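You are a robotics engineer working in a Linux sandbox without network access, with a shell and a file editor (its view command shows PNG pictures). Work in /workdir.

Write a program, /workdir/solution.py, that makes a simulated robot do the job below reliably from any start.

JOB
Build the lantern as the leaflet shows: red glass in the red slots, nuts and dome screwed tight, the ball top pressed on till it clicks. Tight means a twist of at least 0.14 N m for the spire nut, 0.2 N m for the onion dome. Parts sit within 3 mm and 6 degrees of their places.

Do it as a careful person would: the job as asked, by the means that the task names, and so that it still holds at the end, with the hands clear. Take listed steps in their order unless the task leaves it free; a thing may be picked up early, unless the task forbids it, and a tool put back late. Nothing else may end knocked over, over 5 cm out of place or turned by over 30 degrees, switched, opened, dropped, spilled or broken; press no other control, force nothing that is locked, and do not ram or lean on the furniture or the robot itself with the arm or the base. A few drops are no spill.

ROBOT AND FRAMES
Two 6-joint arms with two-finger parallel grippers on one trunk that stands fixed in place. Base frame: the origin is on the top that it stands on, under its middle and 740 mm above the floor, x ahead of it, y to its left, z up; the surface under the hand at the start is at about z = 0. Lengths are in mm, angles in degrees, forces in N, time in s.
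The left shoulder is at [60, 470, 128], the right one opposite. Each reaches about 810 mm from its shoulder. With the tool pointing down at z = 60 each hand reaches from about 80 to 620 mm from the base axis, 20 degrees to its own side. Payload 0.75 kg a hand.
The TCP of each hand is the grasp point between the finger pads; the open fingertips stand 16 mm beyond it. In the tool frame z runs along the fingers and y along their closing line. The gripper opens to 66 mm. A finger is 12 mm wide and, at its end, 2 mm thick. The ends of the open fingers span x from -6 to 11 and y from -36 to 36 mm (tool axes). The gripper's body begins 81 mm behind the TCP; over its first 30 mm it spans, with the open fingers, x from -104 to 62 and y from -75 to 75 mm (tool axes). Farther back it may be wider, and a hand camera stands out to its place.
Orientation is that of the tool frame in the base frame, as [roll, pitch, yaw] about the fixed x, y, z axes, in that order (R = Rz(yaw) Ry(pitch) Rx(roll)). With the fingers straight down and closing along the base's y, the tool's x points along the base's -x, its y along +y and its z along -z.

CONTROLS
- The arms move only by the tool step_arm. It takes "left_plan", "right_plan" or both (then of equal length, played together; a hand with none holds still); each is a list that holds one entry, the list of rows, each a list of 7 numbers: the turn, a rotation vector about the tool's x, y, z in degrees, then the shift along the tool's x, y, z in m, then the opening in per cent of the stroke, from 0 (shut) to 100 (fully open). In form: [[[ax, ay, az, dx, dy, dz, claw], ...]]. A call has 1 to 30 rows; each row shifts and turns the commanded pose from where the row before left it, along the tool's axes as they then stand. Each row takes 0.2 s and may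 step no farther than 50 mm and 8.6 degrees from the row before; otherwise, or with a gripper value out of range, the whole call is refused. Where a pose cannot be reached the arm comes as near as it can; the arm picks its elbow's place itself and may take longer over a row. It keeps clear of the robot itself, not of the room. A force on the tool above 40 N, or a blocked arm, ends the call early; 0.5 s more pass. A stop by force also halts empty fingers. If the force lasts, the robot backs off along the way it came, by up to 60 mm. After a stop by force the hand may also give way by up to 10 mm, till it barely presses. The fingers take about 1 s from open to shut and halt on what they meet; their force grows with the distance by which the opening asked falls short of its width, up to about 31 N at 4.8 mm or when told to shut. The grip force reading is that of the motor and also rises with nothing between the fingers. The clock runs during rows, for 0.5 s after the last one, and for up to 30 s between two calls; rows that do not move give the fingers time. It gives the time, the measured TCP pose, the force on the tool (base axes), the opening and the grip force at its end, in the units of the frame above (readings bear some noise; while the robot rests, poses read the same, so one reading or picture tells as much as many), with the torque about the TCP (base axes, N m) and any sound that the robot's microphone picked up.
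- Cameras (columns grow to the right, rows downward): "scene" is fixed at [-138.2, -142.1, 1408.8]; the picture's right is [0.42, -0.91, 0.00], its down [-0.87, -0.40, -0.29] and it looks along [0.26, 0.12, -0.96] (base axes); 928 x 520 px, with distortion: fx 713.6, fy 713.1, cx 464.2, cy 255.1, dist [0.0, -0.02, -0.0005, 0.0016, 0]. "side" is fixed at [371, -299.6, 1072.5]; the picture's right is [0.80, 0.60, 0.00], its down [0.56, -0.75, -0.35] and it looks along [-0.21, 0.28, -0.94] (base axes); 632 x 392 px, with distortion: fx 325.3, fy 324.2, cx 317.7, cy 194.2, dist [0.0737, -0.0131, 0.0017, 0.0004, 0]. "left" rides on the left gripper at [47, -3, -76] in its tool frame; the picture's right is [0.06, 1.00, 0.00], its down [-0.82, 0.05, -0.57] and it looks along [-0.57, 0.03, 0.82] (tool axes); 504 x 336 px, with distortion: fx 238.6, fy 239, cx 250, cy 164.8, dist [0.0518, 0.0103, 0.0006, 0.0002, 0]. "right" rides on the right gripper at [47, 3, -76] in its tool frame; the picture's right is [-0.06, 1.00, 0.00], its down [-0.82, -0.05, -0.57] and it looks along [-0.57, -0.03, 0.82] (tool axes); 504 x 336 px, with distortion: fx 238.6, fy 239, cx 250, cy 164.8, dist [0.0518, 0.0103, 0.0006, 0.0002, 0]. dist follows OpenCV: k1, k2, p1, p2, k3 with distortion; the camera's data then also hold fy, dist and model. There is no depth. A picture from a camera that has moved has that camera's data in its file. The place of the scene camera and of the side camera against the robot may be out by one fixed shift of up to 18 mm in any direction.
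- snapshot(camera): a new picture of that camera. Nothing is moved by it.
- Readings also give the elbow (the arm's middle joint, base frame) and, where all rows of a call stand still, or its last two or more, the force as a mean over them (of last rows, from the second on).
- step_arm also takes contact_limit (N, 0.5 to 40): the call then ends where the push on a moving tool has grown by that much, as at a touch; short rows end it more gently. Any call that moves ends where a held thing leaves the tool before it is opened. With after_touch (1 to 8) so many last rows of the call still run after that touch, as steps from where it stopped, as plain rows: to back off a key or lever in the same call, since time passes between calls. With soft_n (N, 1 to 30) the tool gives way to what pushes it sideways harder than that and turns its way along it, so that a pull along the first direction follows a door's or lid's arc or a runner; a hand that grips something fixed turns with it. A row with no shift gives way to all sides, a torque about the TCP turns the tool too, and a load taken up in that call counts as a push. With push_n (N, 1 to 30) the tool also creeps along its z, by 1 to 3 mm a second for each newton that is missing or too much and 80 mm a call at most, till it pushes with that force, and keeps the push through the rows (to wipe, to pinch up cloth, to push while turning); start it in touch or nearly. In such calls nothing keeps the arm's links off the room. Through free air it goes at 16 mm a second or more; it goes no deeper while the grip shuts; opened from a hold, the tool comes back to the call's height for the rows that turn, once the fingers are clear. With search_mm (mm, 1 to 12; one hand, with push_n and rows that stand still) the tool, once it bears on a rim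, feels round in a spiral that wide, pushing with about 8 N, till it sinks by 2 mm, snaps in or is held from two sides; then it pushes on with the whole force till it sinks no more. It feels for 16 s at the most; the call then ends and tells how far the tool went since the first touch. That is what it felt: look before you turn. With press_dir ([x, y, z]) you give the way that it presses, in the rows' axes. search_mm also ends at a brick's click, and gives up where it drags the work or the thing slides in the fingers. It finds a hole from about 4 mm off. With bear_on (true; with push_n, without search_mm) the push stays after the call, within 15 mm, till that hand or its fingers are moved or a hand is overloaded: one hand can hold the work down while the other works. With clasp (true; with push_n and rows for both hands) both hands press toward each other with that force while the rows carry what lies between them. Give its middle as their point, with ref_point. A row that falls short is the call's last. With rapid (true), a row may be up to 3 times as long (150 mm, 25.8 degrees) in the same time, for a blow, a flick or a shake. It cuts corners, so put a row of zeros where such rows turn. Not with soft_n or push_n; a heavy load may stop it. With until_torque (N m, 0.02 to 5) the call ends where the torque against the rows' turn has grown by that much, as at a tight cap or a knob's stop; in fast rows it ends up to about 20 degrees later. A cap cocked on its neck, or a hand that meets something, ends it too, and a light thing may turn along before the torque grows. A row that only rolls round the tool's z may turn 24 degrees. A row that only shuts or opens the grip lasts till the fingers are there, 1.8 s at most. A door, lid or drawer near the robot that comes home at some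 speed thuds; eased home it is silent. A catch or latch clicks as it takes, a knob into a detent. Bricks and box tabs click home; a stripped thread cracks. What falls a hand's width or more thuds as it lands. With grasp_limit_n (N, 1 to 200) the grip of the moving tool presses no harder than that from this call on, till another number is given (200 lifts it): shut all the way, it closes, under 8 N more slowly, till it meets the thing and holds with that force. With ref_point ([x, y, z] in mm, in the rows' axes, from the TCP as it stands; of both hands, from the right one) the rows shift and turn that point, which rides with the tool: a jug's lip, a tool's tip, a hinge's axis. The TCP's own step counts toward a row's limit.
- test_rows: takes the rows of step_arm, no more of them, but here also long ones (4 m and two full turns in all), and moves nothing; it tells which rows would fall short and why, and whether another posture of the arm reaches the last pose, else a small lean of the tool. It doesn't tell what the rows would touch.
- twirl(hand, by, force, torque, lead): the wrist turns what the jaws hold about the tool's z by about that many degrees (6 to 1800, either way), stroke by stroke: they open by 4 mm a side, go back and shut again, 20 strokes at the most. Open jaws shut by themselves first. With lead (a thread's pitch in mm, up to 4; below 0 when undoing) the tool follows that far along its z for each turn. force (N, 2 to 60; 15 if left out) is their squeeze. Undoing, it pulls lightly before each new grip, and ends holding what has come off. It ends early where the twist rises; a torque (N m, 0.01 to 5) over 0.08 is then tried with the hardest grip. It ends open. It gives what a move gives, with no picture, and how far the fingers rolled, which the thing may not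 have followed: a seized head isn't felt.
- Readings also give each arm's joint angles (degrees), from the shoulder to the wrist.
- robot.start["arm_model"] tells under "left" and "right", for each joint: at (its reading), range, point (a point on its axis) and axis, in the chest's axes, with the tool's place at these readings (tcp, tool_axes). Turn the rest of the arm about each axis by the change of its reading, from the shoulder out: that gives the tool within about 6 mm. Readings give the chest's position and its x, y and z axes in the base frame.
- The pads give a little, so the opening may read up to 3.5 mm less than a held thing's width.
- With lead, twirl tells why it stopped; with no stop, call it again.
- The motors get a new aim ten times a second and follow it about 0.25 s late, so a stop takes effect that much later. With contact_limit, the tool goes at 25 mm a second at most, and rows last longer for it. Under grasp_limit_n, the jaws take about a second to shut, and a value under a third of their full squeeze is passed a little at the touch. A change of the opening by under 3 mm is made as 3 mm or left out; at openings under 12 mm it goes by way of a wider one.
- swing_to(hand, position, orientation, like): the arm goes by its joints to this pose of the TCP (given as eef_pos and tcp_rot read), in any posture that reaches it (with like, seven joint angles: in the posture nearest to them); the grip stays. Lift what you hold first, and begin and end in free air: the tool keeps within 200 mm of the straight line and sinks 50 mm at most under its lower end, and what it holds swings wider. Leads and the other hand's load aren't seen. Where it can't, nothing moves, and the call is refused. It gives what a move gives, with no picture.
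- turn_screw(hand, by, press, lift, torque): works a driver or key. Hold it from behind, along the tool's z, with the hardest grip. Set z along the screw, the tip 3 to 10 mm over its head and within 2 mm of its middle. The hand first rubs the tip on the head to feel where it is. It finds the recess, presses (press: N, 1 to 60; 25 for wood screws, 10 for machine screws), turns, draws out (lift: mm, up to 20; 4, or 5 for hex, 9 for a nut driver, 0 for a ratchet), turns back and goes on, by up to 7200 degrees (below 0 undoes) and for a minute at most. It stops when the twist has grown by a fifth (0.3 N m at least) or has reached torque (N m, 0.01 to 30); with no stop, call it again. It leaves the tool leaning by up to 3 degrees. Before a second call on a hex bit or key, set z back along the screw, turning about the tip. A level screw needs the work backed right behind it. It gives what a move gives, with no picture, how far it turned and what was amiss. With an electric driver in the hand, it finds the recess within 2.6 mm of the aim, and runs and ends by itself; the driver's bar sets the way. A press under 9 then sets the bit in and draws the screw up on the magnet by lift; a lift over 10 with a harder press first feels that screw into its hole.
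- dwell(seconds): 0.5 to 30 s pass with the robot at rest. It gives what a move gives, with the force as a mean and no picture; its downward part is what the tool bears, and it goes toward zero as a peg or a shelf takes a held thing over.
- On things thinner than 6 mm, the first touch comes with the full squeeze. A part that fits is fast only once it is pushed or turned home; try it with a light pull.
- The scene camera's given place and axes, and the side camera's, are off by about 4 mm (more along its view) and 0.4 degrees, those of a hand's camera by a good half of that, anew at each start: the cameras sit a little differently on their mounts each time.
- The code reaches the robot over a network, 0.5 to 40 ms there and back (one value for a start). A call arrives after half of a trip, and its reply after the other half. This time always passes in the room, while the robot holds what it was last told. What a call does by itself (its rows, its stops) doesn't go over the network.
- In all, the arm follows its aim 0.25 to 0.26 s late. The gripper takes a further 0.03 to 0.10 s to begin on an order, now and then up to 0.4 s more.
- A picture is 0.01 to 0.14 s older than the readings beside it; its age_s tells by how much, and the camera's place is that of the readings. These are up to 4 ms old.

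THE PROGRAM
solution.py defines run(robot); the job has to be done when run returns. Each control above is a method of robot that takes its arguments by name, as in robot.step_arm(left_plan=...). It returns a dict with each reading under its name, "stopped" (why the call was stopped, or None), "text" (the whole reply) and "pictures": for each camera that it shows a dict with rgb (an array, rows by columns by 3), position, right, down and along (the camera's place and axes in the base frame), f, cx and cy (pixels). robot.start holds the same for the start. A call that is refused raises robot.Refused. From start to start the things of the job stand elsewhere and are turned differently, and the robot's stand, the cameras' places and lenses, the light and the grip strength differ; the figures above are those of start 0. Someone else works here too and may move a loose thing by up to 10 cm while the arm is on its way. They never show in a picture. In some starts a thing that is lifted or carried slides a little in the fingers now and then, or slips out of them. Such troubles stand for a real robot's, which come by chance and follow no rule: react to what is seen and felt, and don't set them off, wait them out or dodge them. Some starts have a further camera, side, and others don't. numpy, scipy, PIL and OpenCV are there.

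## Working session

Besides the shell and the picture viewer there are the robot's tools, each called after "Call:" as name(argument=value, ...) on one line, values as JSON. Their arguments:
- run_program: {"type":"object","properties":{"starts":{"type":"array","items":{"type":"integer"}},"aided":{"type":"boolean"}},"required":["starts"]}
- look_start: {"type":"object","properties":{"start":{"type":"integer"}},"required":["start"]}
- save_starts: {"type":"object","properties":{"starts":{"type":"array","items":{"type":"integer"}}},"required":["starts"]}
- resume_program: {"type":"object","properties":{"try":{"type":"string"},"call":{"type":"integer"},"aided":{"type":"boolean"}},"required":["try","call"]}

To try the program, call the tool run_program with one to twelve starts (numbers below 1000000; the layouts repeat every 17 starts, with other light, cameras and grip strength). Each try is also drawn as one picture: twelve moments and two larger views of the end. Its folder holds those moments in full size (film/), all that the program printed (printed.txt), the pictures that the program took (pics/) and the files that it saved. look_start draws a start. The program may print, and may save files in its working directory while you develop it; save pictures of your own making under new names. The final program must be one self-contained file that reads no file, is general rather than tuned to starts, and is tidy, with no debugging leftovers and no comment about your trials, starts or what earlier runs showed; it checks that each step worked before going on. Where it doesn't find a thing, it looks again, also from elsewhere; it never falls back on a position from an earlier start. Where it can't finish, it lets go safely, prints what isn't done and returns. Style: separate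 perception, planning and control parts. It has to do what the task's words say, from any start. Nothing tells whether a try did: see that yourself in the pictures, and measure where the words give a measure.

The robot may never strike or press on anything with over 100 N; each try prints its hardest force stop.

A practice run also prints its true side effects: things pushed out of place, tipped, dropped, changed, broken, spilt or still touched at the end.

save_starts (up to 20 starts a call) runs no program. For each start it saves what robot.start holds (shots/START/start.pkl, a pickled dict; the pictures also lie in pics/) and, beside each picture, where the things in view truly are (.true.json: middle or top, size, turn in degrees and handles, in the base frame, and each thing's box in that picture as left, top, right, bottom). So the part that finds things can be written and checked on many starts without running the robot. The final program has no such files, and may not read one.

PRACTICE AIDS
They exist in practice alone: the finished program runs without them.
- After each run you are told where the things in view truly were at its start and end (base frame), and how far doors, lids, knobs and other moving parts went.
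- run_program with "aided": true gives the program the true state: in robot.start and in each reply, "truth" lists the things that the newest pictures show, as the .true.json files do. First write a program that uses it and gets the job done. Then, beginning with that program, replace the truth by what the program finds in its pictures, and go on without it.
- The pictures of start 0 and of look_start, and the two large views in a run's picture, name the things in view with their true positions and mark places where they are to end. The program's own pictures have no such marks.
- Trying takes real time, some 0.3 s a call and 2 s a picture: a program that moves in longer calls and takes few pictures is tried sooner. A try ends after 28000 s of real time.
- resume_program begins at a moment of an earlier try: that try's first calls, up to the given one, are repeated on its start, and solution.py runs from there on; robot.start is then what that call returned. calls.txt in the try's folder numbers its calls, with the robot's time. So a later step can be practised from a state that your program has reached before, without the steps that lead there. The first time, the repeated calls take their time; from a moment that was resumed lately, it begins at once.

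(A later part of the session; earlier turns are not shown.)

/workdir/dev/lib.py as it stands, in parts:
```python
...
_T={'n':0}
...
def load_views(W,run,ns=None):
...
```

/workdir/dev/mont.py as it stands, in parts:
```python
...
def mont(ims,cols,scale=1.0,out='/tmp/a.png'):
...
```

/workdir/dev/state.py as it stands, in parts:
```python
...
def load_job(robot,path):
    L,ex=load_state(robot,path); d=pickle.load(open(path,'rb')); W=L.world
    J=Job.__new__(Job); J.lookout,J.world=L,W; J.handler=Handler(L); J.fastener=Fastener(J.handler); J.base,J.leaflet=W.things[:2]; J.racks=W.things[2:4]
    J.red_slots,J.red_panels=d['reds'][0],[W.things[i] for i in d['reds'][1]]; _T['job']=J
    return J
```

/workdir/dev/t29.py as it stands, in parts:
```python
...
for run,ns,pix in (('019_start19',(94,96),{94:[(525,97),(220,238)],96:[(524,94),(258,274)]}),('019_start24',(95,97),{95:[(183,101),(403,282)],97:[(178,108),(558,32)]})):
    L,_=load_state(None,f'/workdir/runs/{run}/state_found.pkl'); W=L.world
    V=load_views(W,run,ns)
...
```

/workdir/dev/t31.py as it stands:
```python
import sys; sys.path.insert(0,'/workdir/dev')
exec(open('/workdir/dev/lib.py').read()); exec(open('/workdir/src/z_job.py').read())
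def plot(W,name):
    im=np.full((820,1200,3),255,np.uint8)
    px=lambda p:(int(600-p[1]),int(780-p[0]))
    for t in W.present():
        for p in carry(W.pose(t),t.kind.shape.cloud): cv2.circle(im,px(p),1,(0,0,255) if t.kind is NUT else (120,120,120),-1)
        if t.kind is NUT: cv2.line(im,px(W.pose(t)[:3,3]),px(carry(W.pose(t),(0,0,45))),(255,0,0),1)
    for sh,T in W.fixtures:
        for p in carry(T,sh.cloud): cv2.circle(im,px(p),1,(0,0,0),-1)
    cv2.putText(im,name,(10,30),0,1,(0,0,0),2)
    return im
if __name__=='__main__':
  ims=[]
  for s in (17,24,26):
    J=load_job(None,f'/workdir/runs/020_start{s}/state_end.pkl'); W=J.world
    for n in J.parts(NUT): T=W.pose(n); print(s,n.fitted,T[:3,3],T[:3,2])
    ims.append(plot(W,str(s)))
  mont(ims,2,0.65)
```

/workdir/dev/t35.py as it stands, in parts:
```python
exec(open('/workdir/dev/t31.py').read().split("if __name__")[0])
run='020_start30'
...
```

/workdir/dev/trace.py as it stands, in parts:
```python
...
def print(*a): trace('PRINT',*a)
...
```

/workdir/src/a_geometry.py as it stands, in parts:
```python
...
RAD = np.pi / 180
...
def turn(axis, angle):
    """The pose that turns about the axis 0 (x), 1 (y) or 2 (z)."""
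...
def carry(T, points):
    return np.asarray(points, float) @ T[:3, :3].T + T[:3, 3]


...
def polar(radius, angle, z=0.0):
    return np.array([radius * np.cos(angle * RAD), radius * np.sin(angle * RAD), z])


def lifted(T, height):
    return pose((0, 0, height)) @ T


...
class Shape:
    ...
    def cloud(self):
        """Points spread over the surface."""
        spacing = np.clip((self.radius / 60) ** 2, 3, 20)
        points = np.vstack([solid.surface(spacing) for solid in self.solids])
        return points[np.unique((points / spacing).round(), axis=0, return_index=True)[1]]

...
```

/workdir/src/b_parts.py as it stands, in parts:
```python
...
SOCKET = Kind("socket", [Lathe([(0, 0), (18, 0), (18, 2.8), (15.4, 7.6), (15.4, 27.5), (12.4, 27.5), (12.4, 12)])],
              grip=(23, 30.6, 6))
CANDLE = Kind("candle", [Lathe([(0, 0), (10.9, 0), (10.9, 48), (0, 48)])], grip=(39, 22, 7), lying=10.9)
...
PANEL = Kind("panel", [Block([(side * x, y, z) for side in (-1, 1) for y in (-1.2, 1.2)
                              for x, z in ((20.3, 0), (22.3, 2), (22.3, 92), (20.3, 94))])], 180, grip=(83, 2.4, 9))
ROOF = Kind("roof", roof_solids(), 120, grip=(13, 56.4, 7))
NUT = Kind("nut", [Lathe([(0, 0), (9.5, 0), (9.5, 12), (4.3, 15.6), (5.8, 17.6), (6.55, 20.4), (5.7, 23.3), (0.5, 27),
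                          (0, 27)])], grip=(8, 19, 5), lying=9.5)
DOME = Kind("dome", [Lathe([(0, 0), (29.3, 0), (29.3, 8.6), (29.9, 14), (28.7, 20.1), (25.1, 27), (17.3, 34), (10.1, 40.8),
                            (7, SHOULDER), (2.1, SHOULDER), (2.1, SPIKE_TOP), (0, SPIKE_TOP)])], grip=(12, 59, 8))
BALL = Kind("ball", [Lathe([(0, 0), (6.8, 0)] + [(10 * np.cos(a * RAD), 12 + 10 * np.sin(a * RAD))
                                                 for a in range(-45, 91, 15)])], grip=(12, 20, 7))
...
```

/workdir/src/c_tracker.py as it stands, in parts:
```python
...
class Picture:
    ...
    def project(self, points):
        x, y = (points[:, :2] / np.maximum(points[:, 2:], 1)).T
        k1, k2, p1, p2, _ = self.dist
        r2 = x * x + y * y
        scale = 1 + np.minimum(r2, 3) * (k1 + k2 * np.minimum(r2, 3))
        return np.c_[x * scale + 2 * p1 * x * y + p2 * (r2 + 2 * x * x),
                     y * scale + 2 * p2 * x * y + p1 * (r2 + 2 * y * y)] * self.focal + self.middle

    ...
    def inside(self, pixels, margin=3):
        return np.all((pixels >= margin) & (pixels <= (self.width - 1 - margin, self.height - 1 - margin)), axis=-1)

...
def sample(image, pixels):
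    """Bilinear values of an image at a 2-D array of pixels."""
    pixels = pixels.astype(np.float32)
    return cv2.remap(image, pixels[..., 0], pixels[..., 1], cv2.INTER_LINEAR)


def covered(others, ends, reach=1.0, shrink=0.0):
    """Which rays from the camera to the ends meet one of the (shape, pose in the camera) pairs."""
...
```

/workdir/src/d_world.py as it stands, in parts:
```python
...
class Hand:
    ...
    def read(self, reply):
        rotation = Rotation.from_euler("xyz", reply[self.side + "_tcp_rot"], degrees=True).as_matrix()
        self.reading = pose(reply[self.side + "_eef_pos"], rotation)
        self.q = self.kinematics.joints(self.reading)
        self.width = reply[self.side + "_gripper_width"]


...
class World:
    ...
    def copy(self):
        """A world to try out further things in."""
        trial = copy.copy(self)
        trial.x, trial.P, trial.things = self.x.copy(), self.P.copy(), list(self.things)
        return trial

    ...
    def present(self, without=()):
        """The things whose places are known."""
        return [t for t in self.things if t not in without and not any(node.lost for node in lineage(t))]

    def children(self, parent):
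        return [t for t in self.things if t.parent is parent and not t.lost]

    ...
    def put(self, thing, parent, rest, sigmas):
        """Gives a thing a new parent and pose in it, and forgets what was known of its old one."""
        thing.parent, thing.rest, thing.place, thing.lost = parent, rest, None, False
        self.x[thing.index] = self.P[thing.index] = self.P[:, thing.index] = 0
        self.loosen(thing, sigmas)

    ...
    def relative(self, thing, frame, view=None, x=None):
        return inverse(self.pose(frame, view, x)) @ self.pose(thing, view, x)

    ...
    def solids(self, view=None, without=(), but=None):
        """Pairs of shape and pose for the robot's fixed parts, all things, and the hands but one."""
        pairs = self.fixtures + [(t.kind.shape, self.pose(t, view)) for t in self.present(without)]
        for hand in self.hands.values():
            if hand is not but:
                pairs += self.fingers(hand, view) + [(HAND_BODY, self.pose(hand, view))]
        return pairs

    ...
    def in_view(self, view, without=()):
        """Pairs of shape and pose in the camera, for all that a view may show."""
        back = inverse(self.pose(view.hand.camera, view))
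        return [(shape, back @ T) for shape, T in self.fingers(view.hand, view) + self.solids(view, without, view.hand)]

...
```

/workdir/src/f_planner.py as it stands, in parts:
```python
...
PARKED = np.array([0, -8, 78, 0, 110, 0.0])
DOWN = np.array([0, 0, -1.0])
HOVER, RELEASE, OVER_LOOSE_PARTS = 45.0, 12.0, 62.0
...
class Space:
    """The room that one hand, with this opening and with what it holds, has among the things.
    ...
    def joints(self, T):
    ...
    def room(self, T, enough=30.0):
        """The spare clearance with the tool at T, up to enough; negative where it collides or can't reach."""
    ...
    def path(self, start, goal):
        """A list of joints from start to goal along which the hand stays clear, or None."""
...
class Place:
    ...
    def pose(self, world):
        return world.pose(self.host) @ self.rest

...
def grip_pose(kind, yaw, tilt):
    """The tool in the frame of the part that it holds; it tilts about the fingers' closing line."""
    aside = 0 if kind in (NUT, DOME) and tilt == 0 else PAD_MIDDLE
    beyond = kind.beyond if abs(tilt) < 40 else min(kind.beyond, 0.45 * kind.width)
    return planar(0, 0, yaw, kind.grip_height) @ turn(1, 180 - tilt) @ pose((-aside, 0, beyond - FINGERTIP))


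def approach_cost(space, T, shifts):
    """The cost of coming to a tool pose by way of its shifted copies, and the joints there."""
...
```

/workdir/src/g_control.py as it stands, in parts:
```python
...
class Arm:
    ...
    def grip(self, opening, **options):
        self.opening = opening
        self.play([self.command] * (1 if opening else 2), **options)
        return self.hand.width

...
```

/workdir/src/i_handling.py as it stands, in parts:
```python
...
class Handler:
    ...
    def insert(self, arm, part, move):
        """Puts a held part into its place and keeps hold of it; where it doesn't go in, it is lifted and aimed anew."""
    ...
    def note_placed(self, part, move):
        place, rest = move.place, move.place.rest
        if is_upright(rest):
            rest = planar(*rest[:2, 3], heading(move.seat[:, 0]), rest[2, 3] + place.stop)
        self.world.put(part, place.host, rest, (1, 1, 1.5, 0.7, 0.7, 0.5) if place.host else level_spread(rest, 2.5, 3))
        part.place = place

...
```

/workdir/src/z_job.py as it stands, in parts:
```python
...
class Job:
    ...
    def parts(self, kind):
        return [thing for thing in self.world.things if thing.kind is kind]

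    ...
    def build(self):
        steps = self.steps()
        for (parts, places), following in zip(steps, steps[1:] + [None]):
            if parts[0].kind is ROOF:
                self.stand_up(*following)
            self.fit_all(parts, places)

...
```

```bash
cd /workdir; cat > dev/plansim.py <<'EOF'
"""Plan-only simulation of the whole job from found states; optionally with loose things shifted at random."""
import sys; sys.path.insert(0,'/workdir/dev')
exec(open('/workdir/dev/t31.py').read().split("if __name__")[0])
def trace(*a): pass
def trace_done(*a): pass
def trace_trouble(*a): pass
class Sim(Job):
    def carry_out(self,part,move,goal):
        W=self.world; T0=W.pose(part)
        self.handler.note_placed(part,move); part.fitted=move.place is goal
        if move.place.stop: part.rest=move.place.rest
        for h in W.hands.values(): h.q=PARKED.copy()
        move.hand.q=move.hand.kinematics.joints(lifted(W.pose(move.place.host)@move.seat@move.grip,20))
        if move.hand.q is None: move.hand.q=PARKED.copy()
        self.log.append((part.kind.name,move.hand.side[0],round(float(move.cost),1),int(round(np.arctan2(-move.grip[2,0],-move.grip[2,2])/RAD)),part.fitted))
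def shake(W,rng,kinds):
    for t in W.things:
        if t.kind in kinds and t.parent is None:
            cl=cKDTree(np.vstack([carry(W.pose(o),o.kind.shape.cloud) for o in W.present([t,*W.children(t)])]+[carry(T,s.cloud) for s,T in W.fixtures])[:,:2])
            T0=W.pose(t); c=carry(T0,t.kind.shape.centre)*(1,1,0)
            for _ in range(100):
                T=pose(c+polar(rng.uniform(30,100),rng.uniform(0,360)))@turn(2,rng.uniform(-180,180) if t.kind.shape.radius<80 else rng.uniform(-25,25))@pose(-c)@T0
                p=carry(T,t.kind.shape.cloud)
                if cl.query(p[:,:2])[0].min()>20 and 100<p[:,0].mean()<560 and abs(p[:,1].mean())<480: W.put(t,None,T,np.zeros(6)); break
def sim(run,seed=0,only=None):
    J=load_job(None,f'/workdir/runs/{run}/state_found.pkl'); J.__class__=Sim; J.log=[]; W=J.world
    if seed: shake(W,np.random.default_rng(seed),(NUT,BALL,DOME,SOCKET,CANDLE,ROOF))
    t=time.time()
    try: J.build(); r='ok'
    except DeadEnd as e: r='DEAD '+str(e); cv2.imwrite(f'/tmp/dead_{run}_{seed}.png',plot(W,run))
    from collections import Counter
    print(run,seed,r,dict(Counter(l[0] for l in J.log)),'max',max(l[2] for l in J.log),f'{time.time()-t:.0f}s',[l[1:4] for l in J.log if l[0]=='nut'],flush=True)
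if __name__=='__main__':
    for a in sys.argv[2:]:
        for seed in eval(sys.argv[1]): sim(a,seed)
EOF
export OMP_NUM_THREADS=1 OPENBLAS_NUM_THREADS=1
(timeout 550 python3 dev/plansim.py '[0]' 020_start17 020_start26 > /tmp/p1.txt 2>&1 &) ; timeout 550 python3 dev/plansim.py '[0]' 020_start24 020_start19; cat /tmp/p1.txt
```

```text
no arm can bring this nut to that place
020_start24 0 ok {'socket': 1, 'candle': 1, 'column': 6, 'panel': 7, 'nut': 7, 'roof': 1, 'dome': 1, 'ball': 1} max 4.3 28s [('r', 1.7, 98), ('l', 2.9, -46), ('r', 2.8, -46), ('l', 3.5, 0), ('r', 3.5, 0), ('r', 4.3, -58), ('r', 2.6, 0)]
no arm can bring this nut to that place
020_start19 0 ok {'socket': 1, 'candle': 1, 'column': 6, 'panel': 7, 'nut': 7, 'roof': 1, 'dome': 1, 'ball': 1} max 4.0 49s [('l', 2.1, 82), ('l', 2.0, -42), ('l', 1.8, -46), ('r', 3.0, -52), ('r', 2.5, 0), ('l', 4.0, 0), ('l', 2.9, 0)]
no arm can bring this nut to that place
no arm can bring this nut to that place
no arm can bring this nut to that place
no arm can bring this nut to that place
no arm can bring this nut to that place
no arm can bring this nut to that place
020_start17 0 DEAD no nut can be brought to its place {'socket': 1, 'candle': 1, 'column': 6, 'panel': 7, 'nut': 5, 'roof': 1} max 3.4 48s [('r', 3.1, -42), ('l', 3.4, 0), ('r', 1.5, -98), ('r', 1.4, -42), ('r', 2.5, 0)]
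```

```bash
cd /workdir; sleep 20; cat /tmp/p1.txt; ls /tmp/dead*
```

```text
no arm can bring this nut to that place
no arm can bring this nut to that place
no arm can bring this nut to that place
no arm can bring this nut to that place
no arm can bring this nut to that place
no arm can bring this nut to that place
020_start17 0 DEAD no nut can be brought to its place {'socket': 1, 'candle': 1, 'column': 6, 'panel': 7, 'nut': 5, 'roof': 1} max 3.4 48s [('r', 3.1, -42), ('l', 3.4, 0), ('r', 1.5, -98), ('r', 1.4, -42), ('r', 2.5, 0)]
020_start26 0 ok {'socket': 1, 'candle': 1, 'column': 6, 'panel': 6, 'nut': 7, 'roof': 1, 'dome': 1, 'ball': 1} max 6.2 42s [('l', 0.9, 90), ('l', 2.0, -42), ('r', 2.4, -42), ('r', 4.3, 52), ('r', 6.2, 0), ('l', 3.3, 0), ('l', 2.7, 0)]
/tmp/dead_020_start17_0.png
```

View /tmp/dead_020_start17_0.png

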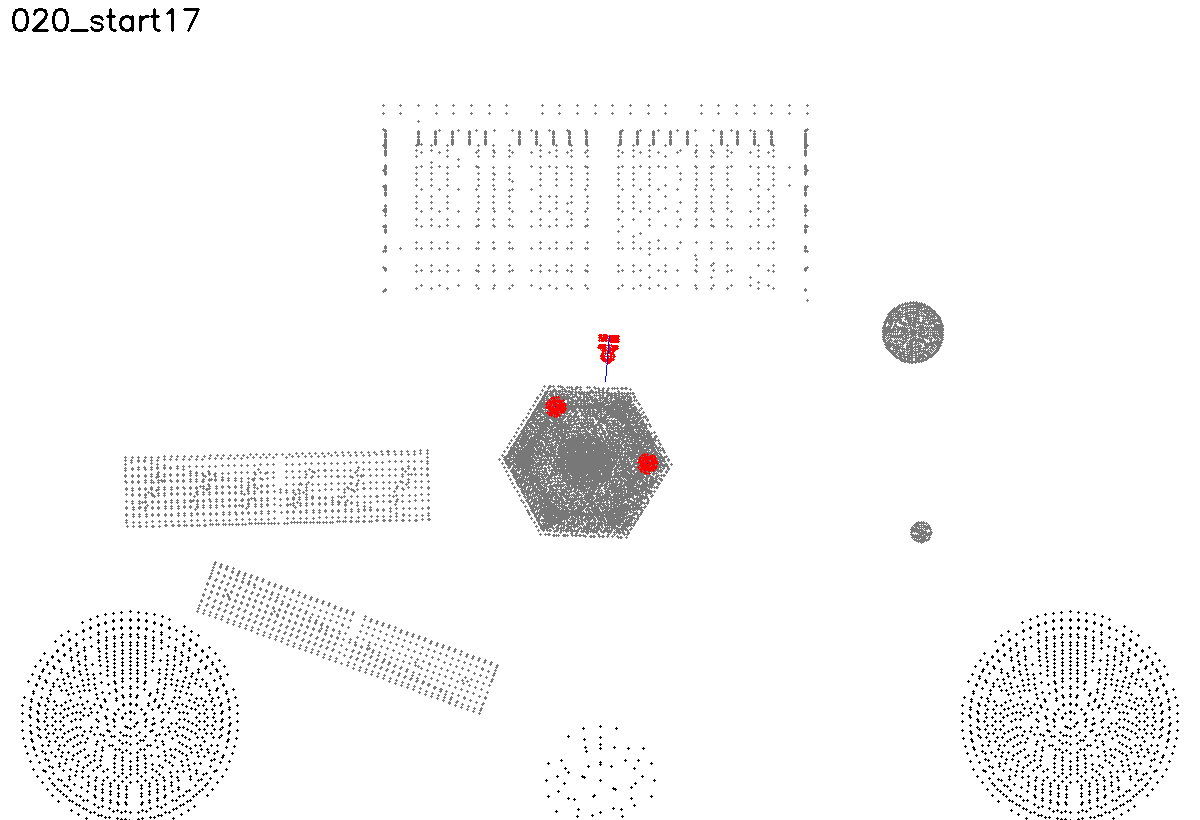

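```bash
cd /workdir; cat > dev/t35.py <<'EOF'
exec(open('/workdir/dev/t31.py').read().split("if __name__")[0])
for st in ('done2','done14'):
    J=load_job(None,f'/workdir/runs/020_start17/state_{st}.pkl'); W=J.world
    n=min(J.parts(NUT),key=lambda n:np.linalg.norm(W.pose(n)[:2,3]-(444,-10))); T=W.pose(n); print(st,T[:3,3],T[:3,2])
    c=carry(T,(0,0,NUT.grip_height))
    for hand in W.hands.values():
        sp=Space(W,hand,NUT.opening,[n],alone=True); ok=[]; why={}
        for tilt in (42,52,60,72,82,90,98,108,120):
          for sg in (1,-1):
            for yaw in (0,180):
                for roll in (-9,0,9):
                  for skew in (-45,-30,-15,0,15,30,45):
                    G=pose(c)@turn(2,skew)@pose(-c)@T@grip_pose(NUT,yaw+roll,tilt*sg)
                    if G[2,2]>0: continue
                    cost,q=approach_cost(sp,G,[-HOVER*DOWN])
                    if cost<np.inf: ok.append((round(float(cost),1),tilt*sg,yaw,roll,skew))
                    if roll==0 and skew==0: why[tilt*sg,yaw]=(sp.joints(G) is not None,round(float(sp.room(G)),1))
        print(hand.side,sorted(ok)[:25]); print(why)
EOF
export OMP_NUM_THREADS=1 OPENBLAS_NUM_THREADS=1; python3 dev/t35.py
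```

```text
done2 [443.83  -9.29   9.17] [-1.    0.07 -0.  ]
left []
{(42, 0): (True, -11.0), (-42, 180): (True, -22.8), (52, 0): (True, -24.9), (-52, 180): (True, -21.1), (60, 0): (True, -22.3), (-60, 180): (True, -21.7), (72, 0): (True, -7.3), (-72, 180): (True, -15.8), (82, 0): (True, 0.4), (-82, 180): (False, -inf), (90, 0): (False, -inf), (-90, 180): (False, -inf), (98, 0): (False, -inf), (-98, 180): (False, -inf), (108, 0): (False, -inf), (-108, 180): (False, -inf), (120, 0): (False, -inf), (-120, 180): (False, -inf)}
right [(0.2, -82, 180, -9, 45), (0.4, 90, 0, -9, -15), (0.8, 98, 0, -9, -15), (1.0, 82, 0, -9, -15), (1.6, -98, 180, -9, -45), (1.7, 90, 0, -9, 15), (2.7, 90, 0, -9, 30), (3.1, -90, 180, -9, -30), (4.0, 82, 0, 0, 0)]
{(42, 0): (True, -11.0), (-42, 180): (True, -22.8), (52, 0): (True, -24.9), (-52, 180): (True, -21.1), (60, 0): (True, -22.3), (-60, 180): (True, -21.7), (72, 0): (True, -7.3), (-72, 180): (True, -15.8), (82, 0): (True, 0.4), (-82, 180): (True, -13.4), (90, 0): (False, -inf), (-90, 180): (False, -inf), (98, 0): (False, -inf), (-98, 180): (False, -inf), (108, 0): (False, -inf), (-108, 180): (False, -inf), (120, 0): (False, -inf), (-120, 180): (False, -inf)}
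done14 [443.78  -9.4    9.21] [-1.    0.08 -0.  ]
left []
{(42, 0): (True, -11.0), (-42, 180): (True, -23.1), (52, 0): (True, -25.0), (-52, 180): (True, -22.0), (60, 0): (True, -22.6), (-60, 180): (True, -22.0), (72, 0): (True, -16.1), (-72, 180): (True, -19.1), (82, 0): (True, -13.1), (-82, 180): (False, -inf), (90, 0): (False, -inf), (-90, 180): (False, -inf), (98, 0): (False, -inf), (-98, 180): (False, -inf), (108, 0): (False, -inf), (-108, 180): (False, -inf), (120, 0): (False, -inf), (-120, 180): (False, -inf)}
right []
{(42, 0): (True, -11.0), (-42, 180): (True, -23.1), (52, 0): (True, -25.0), (-52, 180): (True, -22.0), (60, 0): (True, -22.6), (-60, 180): (True, -22.0), (72, 0): (True, -16.1), (-72, 180): (True, -19.1), (82, 0): (True, -13.1), (-82, 180): (True, -21.3), (90, 0): (False, -inf), (-90, 180): (False, -inf), (98, 0): (False, -inf), (-98, 180): (False, -inf), (108, 0): (False, -inf), (-108, 180): (False, -inf), (120, 0): (False, -inf), (-120, 180): (False, -inf)}
```

```bash
cd /workdir; for s in 22 27 30; do echo == $s; grep -E "TROUBLE|identify|REPLY" runs/020_start$s/trace.txt | grep -v "^\[[0-9]\{1,3\} [0-9]\{1,3\}s\] identify" | cut -c1-260 | head -24; done; grep -h "TROUBLE" runs/018_start*/trace.txt runs/019_start*/trace.txt | grep "hand" | cut -c1-220
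```

```text
== 22
[466 613s] REPLY step_arm stopped in row 3 (left hand): the held thing left the tool; the commanded pose is now the measured one
[467 614s] TROUBLE the panel is not in the left hand [385.2  321.3   94.05] ['take', 'check_width'] TRUE pierced brass panel [375.0, 319.0, 59.0] yaw -24.0 tilt 0 z [12.0, 106.0]
[649 831s] REPLY step_arm stopped in row 3 (right hand): the held thing left the tool; the commanded pose is now the measured one
[650 832s] REPLY swing_to stopped (right hand): the held thing left the tool; the commanded pose is now the measured one
[650 832s] TROUBLE the roof is not in the right hand [ 267.77 -277.48   47.93] ['take', 'check_width'] TRUE lantern roof [260.0, -278.0, 14.0] yaw -85.0 tilt 0 z [0.0, 28.0]
[687 878s] TROUBLE the nut is not in the right hand [413.13 -66.59  13.83] ['take', 'check_width'] 
[705 905s] TROUBLE the nut is not in the right hand [413.85 -68.    13.77] ['take', 'check_width'] 
[723 932s] TROUBLE the nut is not in the right hand [414.65 -68.67  13.69] ['take', 'check_width'] 
[741 959s] TROUBLE the nut is not in the right hand [414.43 -69.1   13.68] ['take', 'check_width'] 
[759 986s] TROUBLE the nut is not in the right hand [414.72 -69.73  13.66] ['take', 'check_width'] 
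[771 1005s] identify [415.71 -68.74  10.  ] [('nut', (1.46), 1), ('ball', (1.15), 1), ('nut', (0.94), 0)]
[777 1014s] TROUBLE the nut is not in the right hand [414.97 -69.74  13.66] ['take', 'check_width'] 
[789 1032s] identify [415.42 -68.67  10.  ] [('nut', (1.47), 1), ('ball', (1.22), 1), ('nut', (1.06), 0)]
[795 1041s] TROUBLE the nut is not in the right hand [414.81 -69.69  13.71] ['take', 'check_width'] 
[807 1059s] identify [416.59 -69.69  10.  ] []
[845 1112s] identify [408.49 -13.89  10.  ] [('nut', (1.5), 1), ('ball', (1.32), 1), ('nut', (0.96), 0)]
[1262 1592s] REPLY step_arm heard: snap
== 27
[527 702s] REPLY step_arm stopped in row 3 (right hand): the held thing left the tool; the commanded pose is now the measured one
[528 703s] TROUBLE the nut is not in the right hand [ 337.31 -188.51   44.34] ['take', 'check_width'] 
[695 935s] REPLY step_arm stopped in row 1 (right hand): the force on the tool passed its limit at 40 N (the readings are from after the stop); the commanded pose is now the measured one
[696 936s] TROUBLE the nut is not in the right hand [ 241.72 -169.1     8.99] ['take', 'check_width'] 
[853 1147s] REPLY step_arm stopped in row 5 (right hand): the held thing left the tool; the commanded pose is now the measured one
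[854 1148s] TROUBLE the right arm was stopped on its way [ 228.56 -237.75  142.1 ] ['insert', 'bring', '_travel2', 'travel', 'follow'] 
[866 1164s] identify [ 231.25 -297.29   10.  ] [('nut', (1.57), 1), ('ball', (1.26), 1), ('nut', (1.01), 0)]
[1083 1410s] REPLY step_arm heard: snap
== 30
[482 640s] REPLY step_arm stopped in row 3 (left hand): the held thing left the tool; the commanded pose is now the measured one
[483 641s] TROUBLE the panel is not in the left hand [343.33 357.82  94.13] ['take', 'check_width'] TRUE pierced brass panel [330.0, 376.0, 63.0] yaw -50.0 tilt 25 z [11.0, 115.0]grep: runs/018_start*/trace.txt: No such file or directory
```

```bash
cd /workdir; cat dev/t34.py; cat dev/mont.py; sed -n '/TROUBLE/,$p' runs/020_start30/trace.txt | grep -E "fit|patches|identify|PRINT" | cut -c1-170 | head -50; grep snapshot runs/020_start30/calls.txt | awk '$1>470{printf "%s ",$1}'
```

```text
exec(open('/workdir/dev/t31.py').read().split("if __name__")[0])
run=sys.argv[1]; ns=[int(a) for a in sys.argv[3:]]
L,_=load_state(None,f'/workdir/runs/{run}/state_end.pkl'); W=L.world
V=load_views(W,run,ns); ims=[]
for n,v in V.items():
    im=draw(v.picture,[],1,gamma=.8); cv2.putText(im,str(n),(3,12),0,0.4,(0,255,0),1); ims.append(im)
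mont(ims,3 if len(ims)>4 else 2,float(sys.argv[2]))
import sys,cv2,numpy as np
def mont(ims,cols,scale=1.0,out='/tmp/a.png'):
    ims=[np.dstack([i]*3) if i.ndim==2 else i for i in ims]
    ims=[cv2.resize(i,None,fx=scale,fy=scale,interpolation=cv2.INTER_CUBIC if scale>1 else cv2.INTER_AREA) for i in ims]
    h=max(i.shape[0] for i in ims);w=max(i.shape[1] for i in ims)
    rows=-(-len(ims)//cols)
    M=np.zeros((rows*h,cols*w,3),np.uint8)
    for k,i in enumerate(ims):
        M[k//cols*h:k//cols*h+i.shape[0],k%cols*w:k%cols*w+i.shape[1]]=i
    cv2.imwrite(out,M)
if __name__=='__main__':
    ims=[]
    for f in sys.argv[3:]:
        i=cv2.imread(f); cv2.putText(i,f.split('/')[-1][:-4],(3,12),0,0.4,(0,255,0),1); ims.append(i)
    mont(ims,int(sys.argv[1]),float(sys.argv[2]))
[489 649s] fit 487 panel rack match 0.78 n 265 cost 1.22 d [ 0.26  0.29  0.6  -0.02  0.06 -0.05]
[489 649s] fit 489 panel rack match 0.64 n 319 cost 2.65 d [ 0.36  0.56 -0.94  0.23  0.06  0.31]
[493 654s] fit 491 panel match 0.37 n 66 cost 4.21 d [-0.54  1.54 -0.51 -1.1   1.18 -1.01]
[493 654s] fit 493 panel match 0.10 n 117 cost 7.43 d [-3.1   0.58  2.48 -0.05 -0.44 -0.5 ]
[499 663s] patches [(0.78, (313.0), (457.0))]
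[503 667s] identify [313.02 457.31  10.  ] []
[536 710s] patches []
[570 754s] patches []
[604 799s] patches []
[604 799s] PRINT Stopped: can't find: panel.
[605 803s] PRINT Not fitted: panel, roof, dome, ball, nut, nut, nut
473 475 478 487 489 491 493 495 497 499 501 503 505 507 509 511 513 515 517 519 522 524 526 528 530 532 534 536 539 541 543 545 547 549 551 553 556 558 560 562 564 566 568 570 573 575 577 579 581 583 585 587 590 592 594 596 598 600 602 604 
```

```bash
cd /workdir; export OMP_NUM_THREADS=1 OPENBLAS_NUM_THREADS=1; python3 dev/t34.py 020_start30 1.0 478 487 489 491 493 495 497 499 501
```

```text
(no output)
```

View /tmp/a.png

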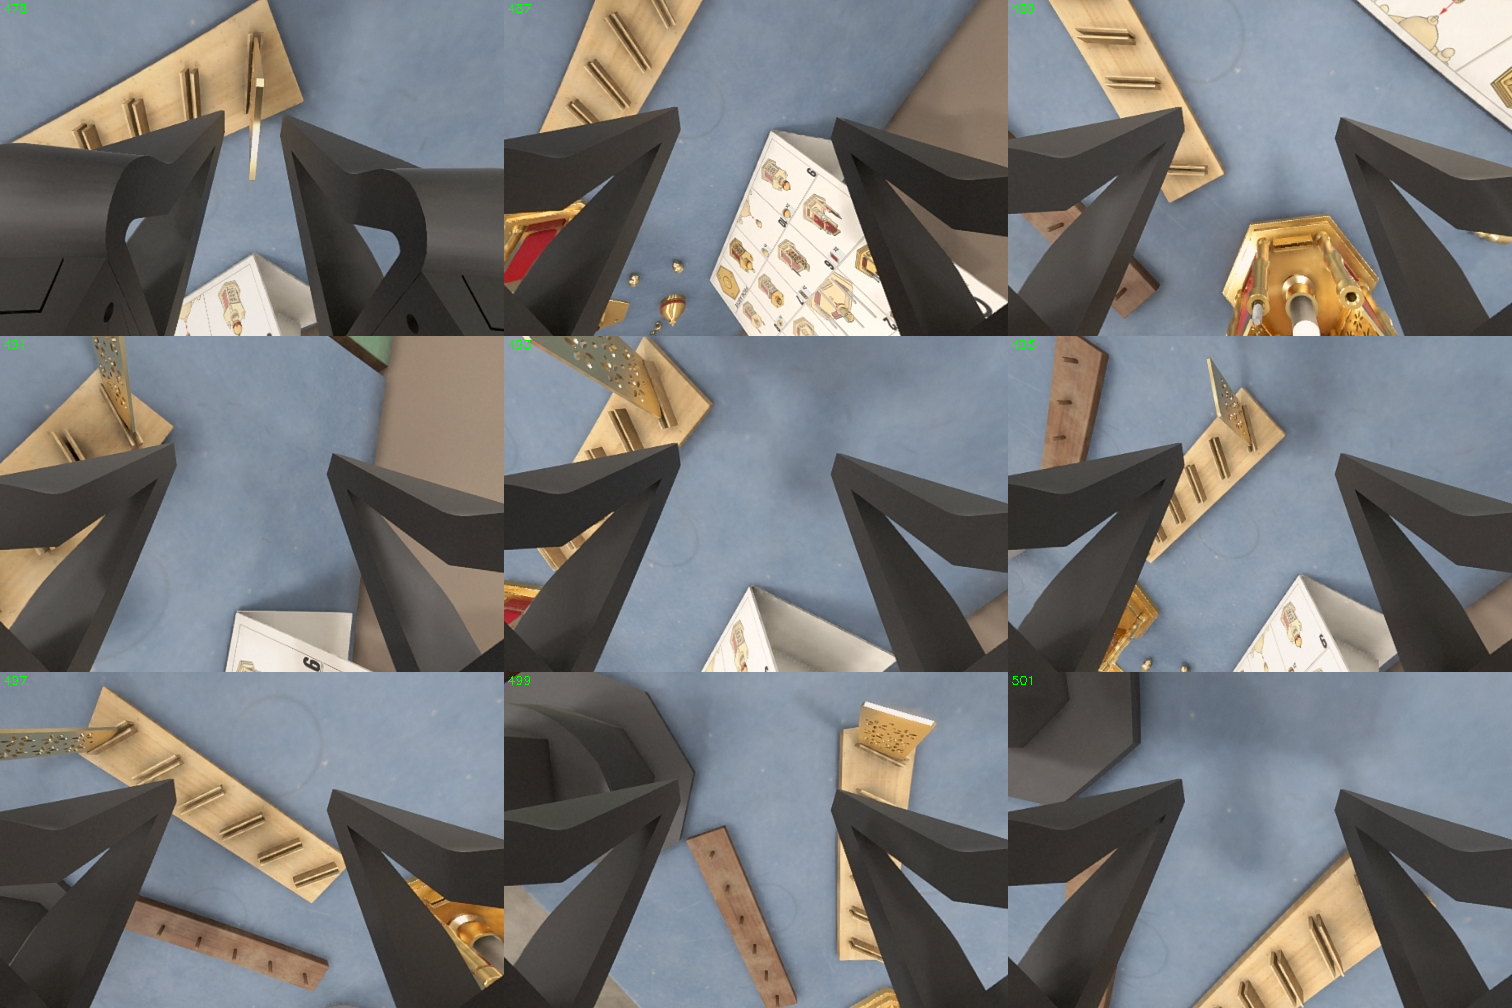

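```bash
cd /workdir; export OMP_NUM_THREADS=1 OPENBLAS_NUM_THREADS=1; cat > dev/t36.py <<'EOF'
exec(open('/workdir/dev/t31.py').read().split("if __name__")[0])
# rectified faces of racked panels and profiles of columns
ims=[]
for run in ('020_start30','020_start22'):
    J=load_job(None,f'/workdir/runs/{run}/state_found.pkl'); W=J.world
    n0=_T['n']; V=load_views(W,run,range(0,n0+150))
    for red in (True,False):
        c=[]
        for p in J.parts(PANEL):
            if (p in J.red_panels)!=red: continue
            for v in V.values():
                T=W.relative(p,v.hand.camera,v); q=carry(T,PANEL.shape.solids[0].corners)
                if q[:,2].min()<30: continue
                px=v.picture.project(q)
                if not v.picture.inside(px).all(): continue
                pts=carry(T,PANEL.shape.cloud[::9]); vis=1-covered(W.in_view(v,[p]),pts,0.98).mean()
                c.append((cv2.contourArea(cv2.convexHull(px.astype(np.float32)))*vis**4,v,T))
        for a,v,T in sorted(c,key=lambda c:-c[0])[:4]:
            g=np.dstack(np.meshgrid(np.arange(-30,30,.3),[0],np.arange(102,-8,-.3))[0:3]) if 0 else None
            xs,zs=np.meshgrid(np.arange(-30,30,.3),np.arange(102,-8,-.3)); P=np.c_[xs.ravel(),0*xs.ravel(),zs.ravel()]
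            px=v.picture.project(carry(T,P)).reshape(*xs.shape,2)
            ims.append(sample(v.picture.rgb,px)[...,::-1].copy())
mont(ims,8,1.0)
EOF
python3 dev/t36.py
```

```text
(no output)
```

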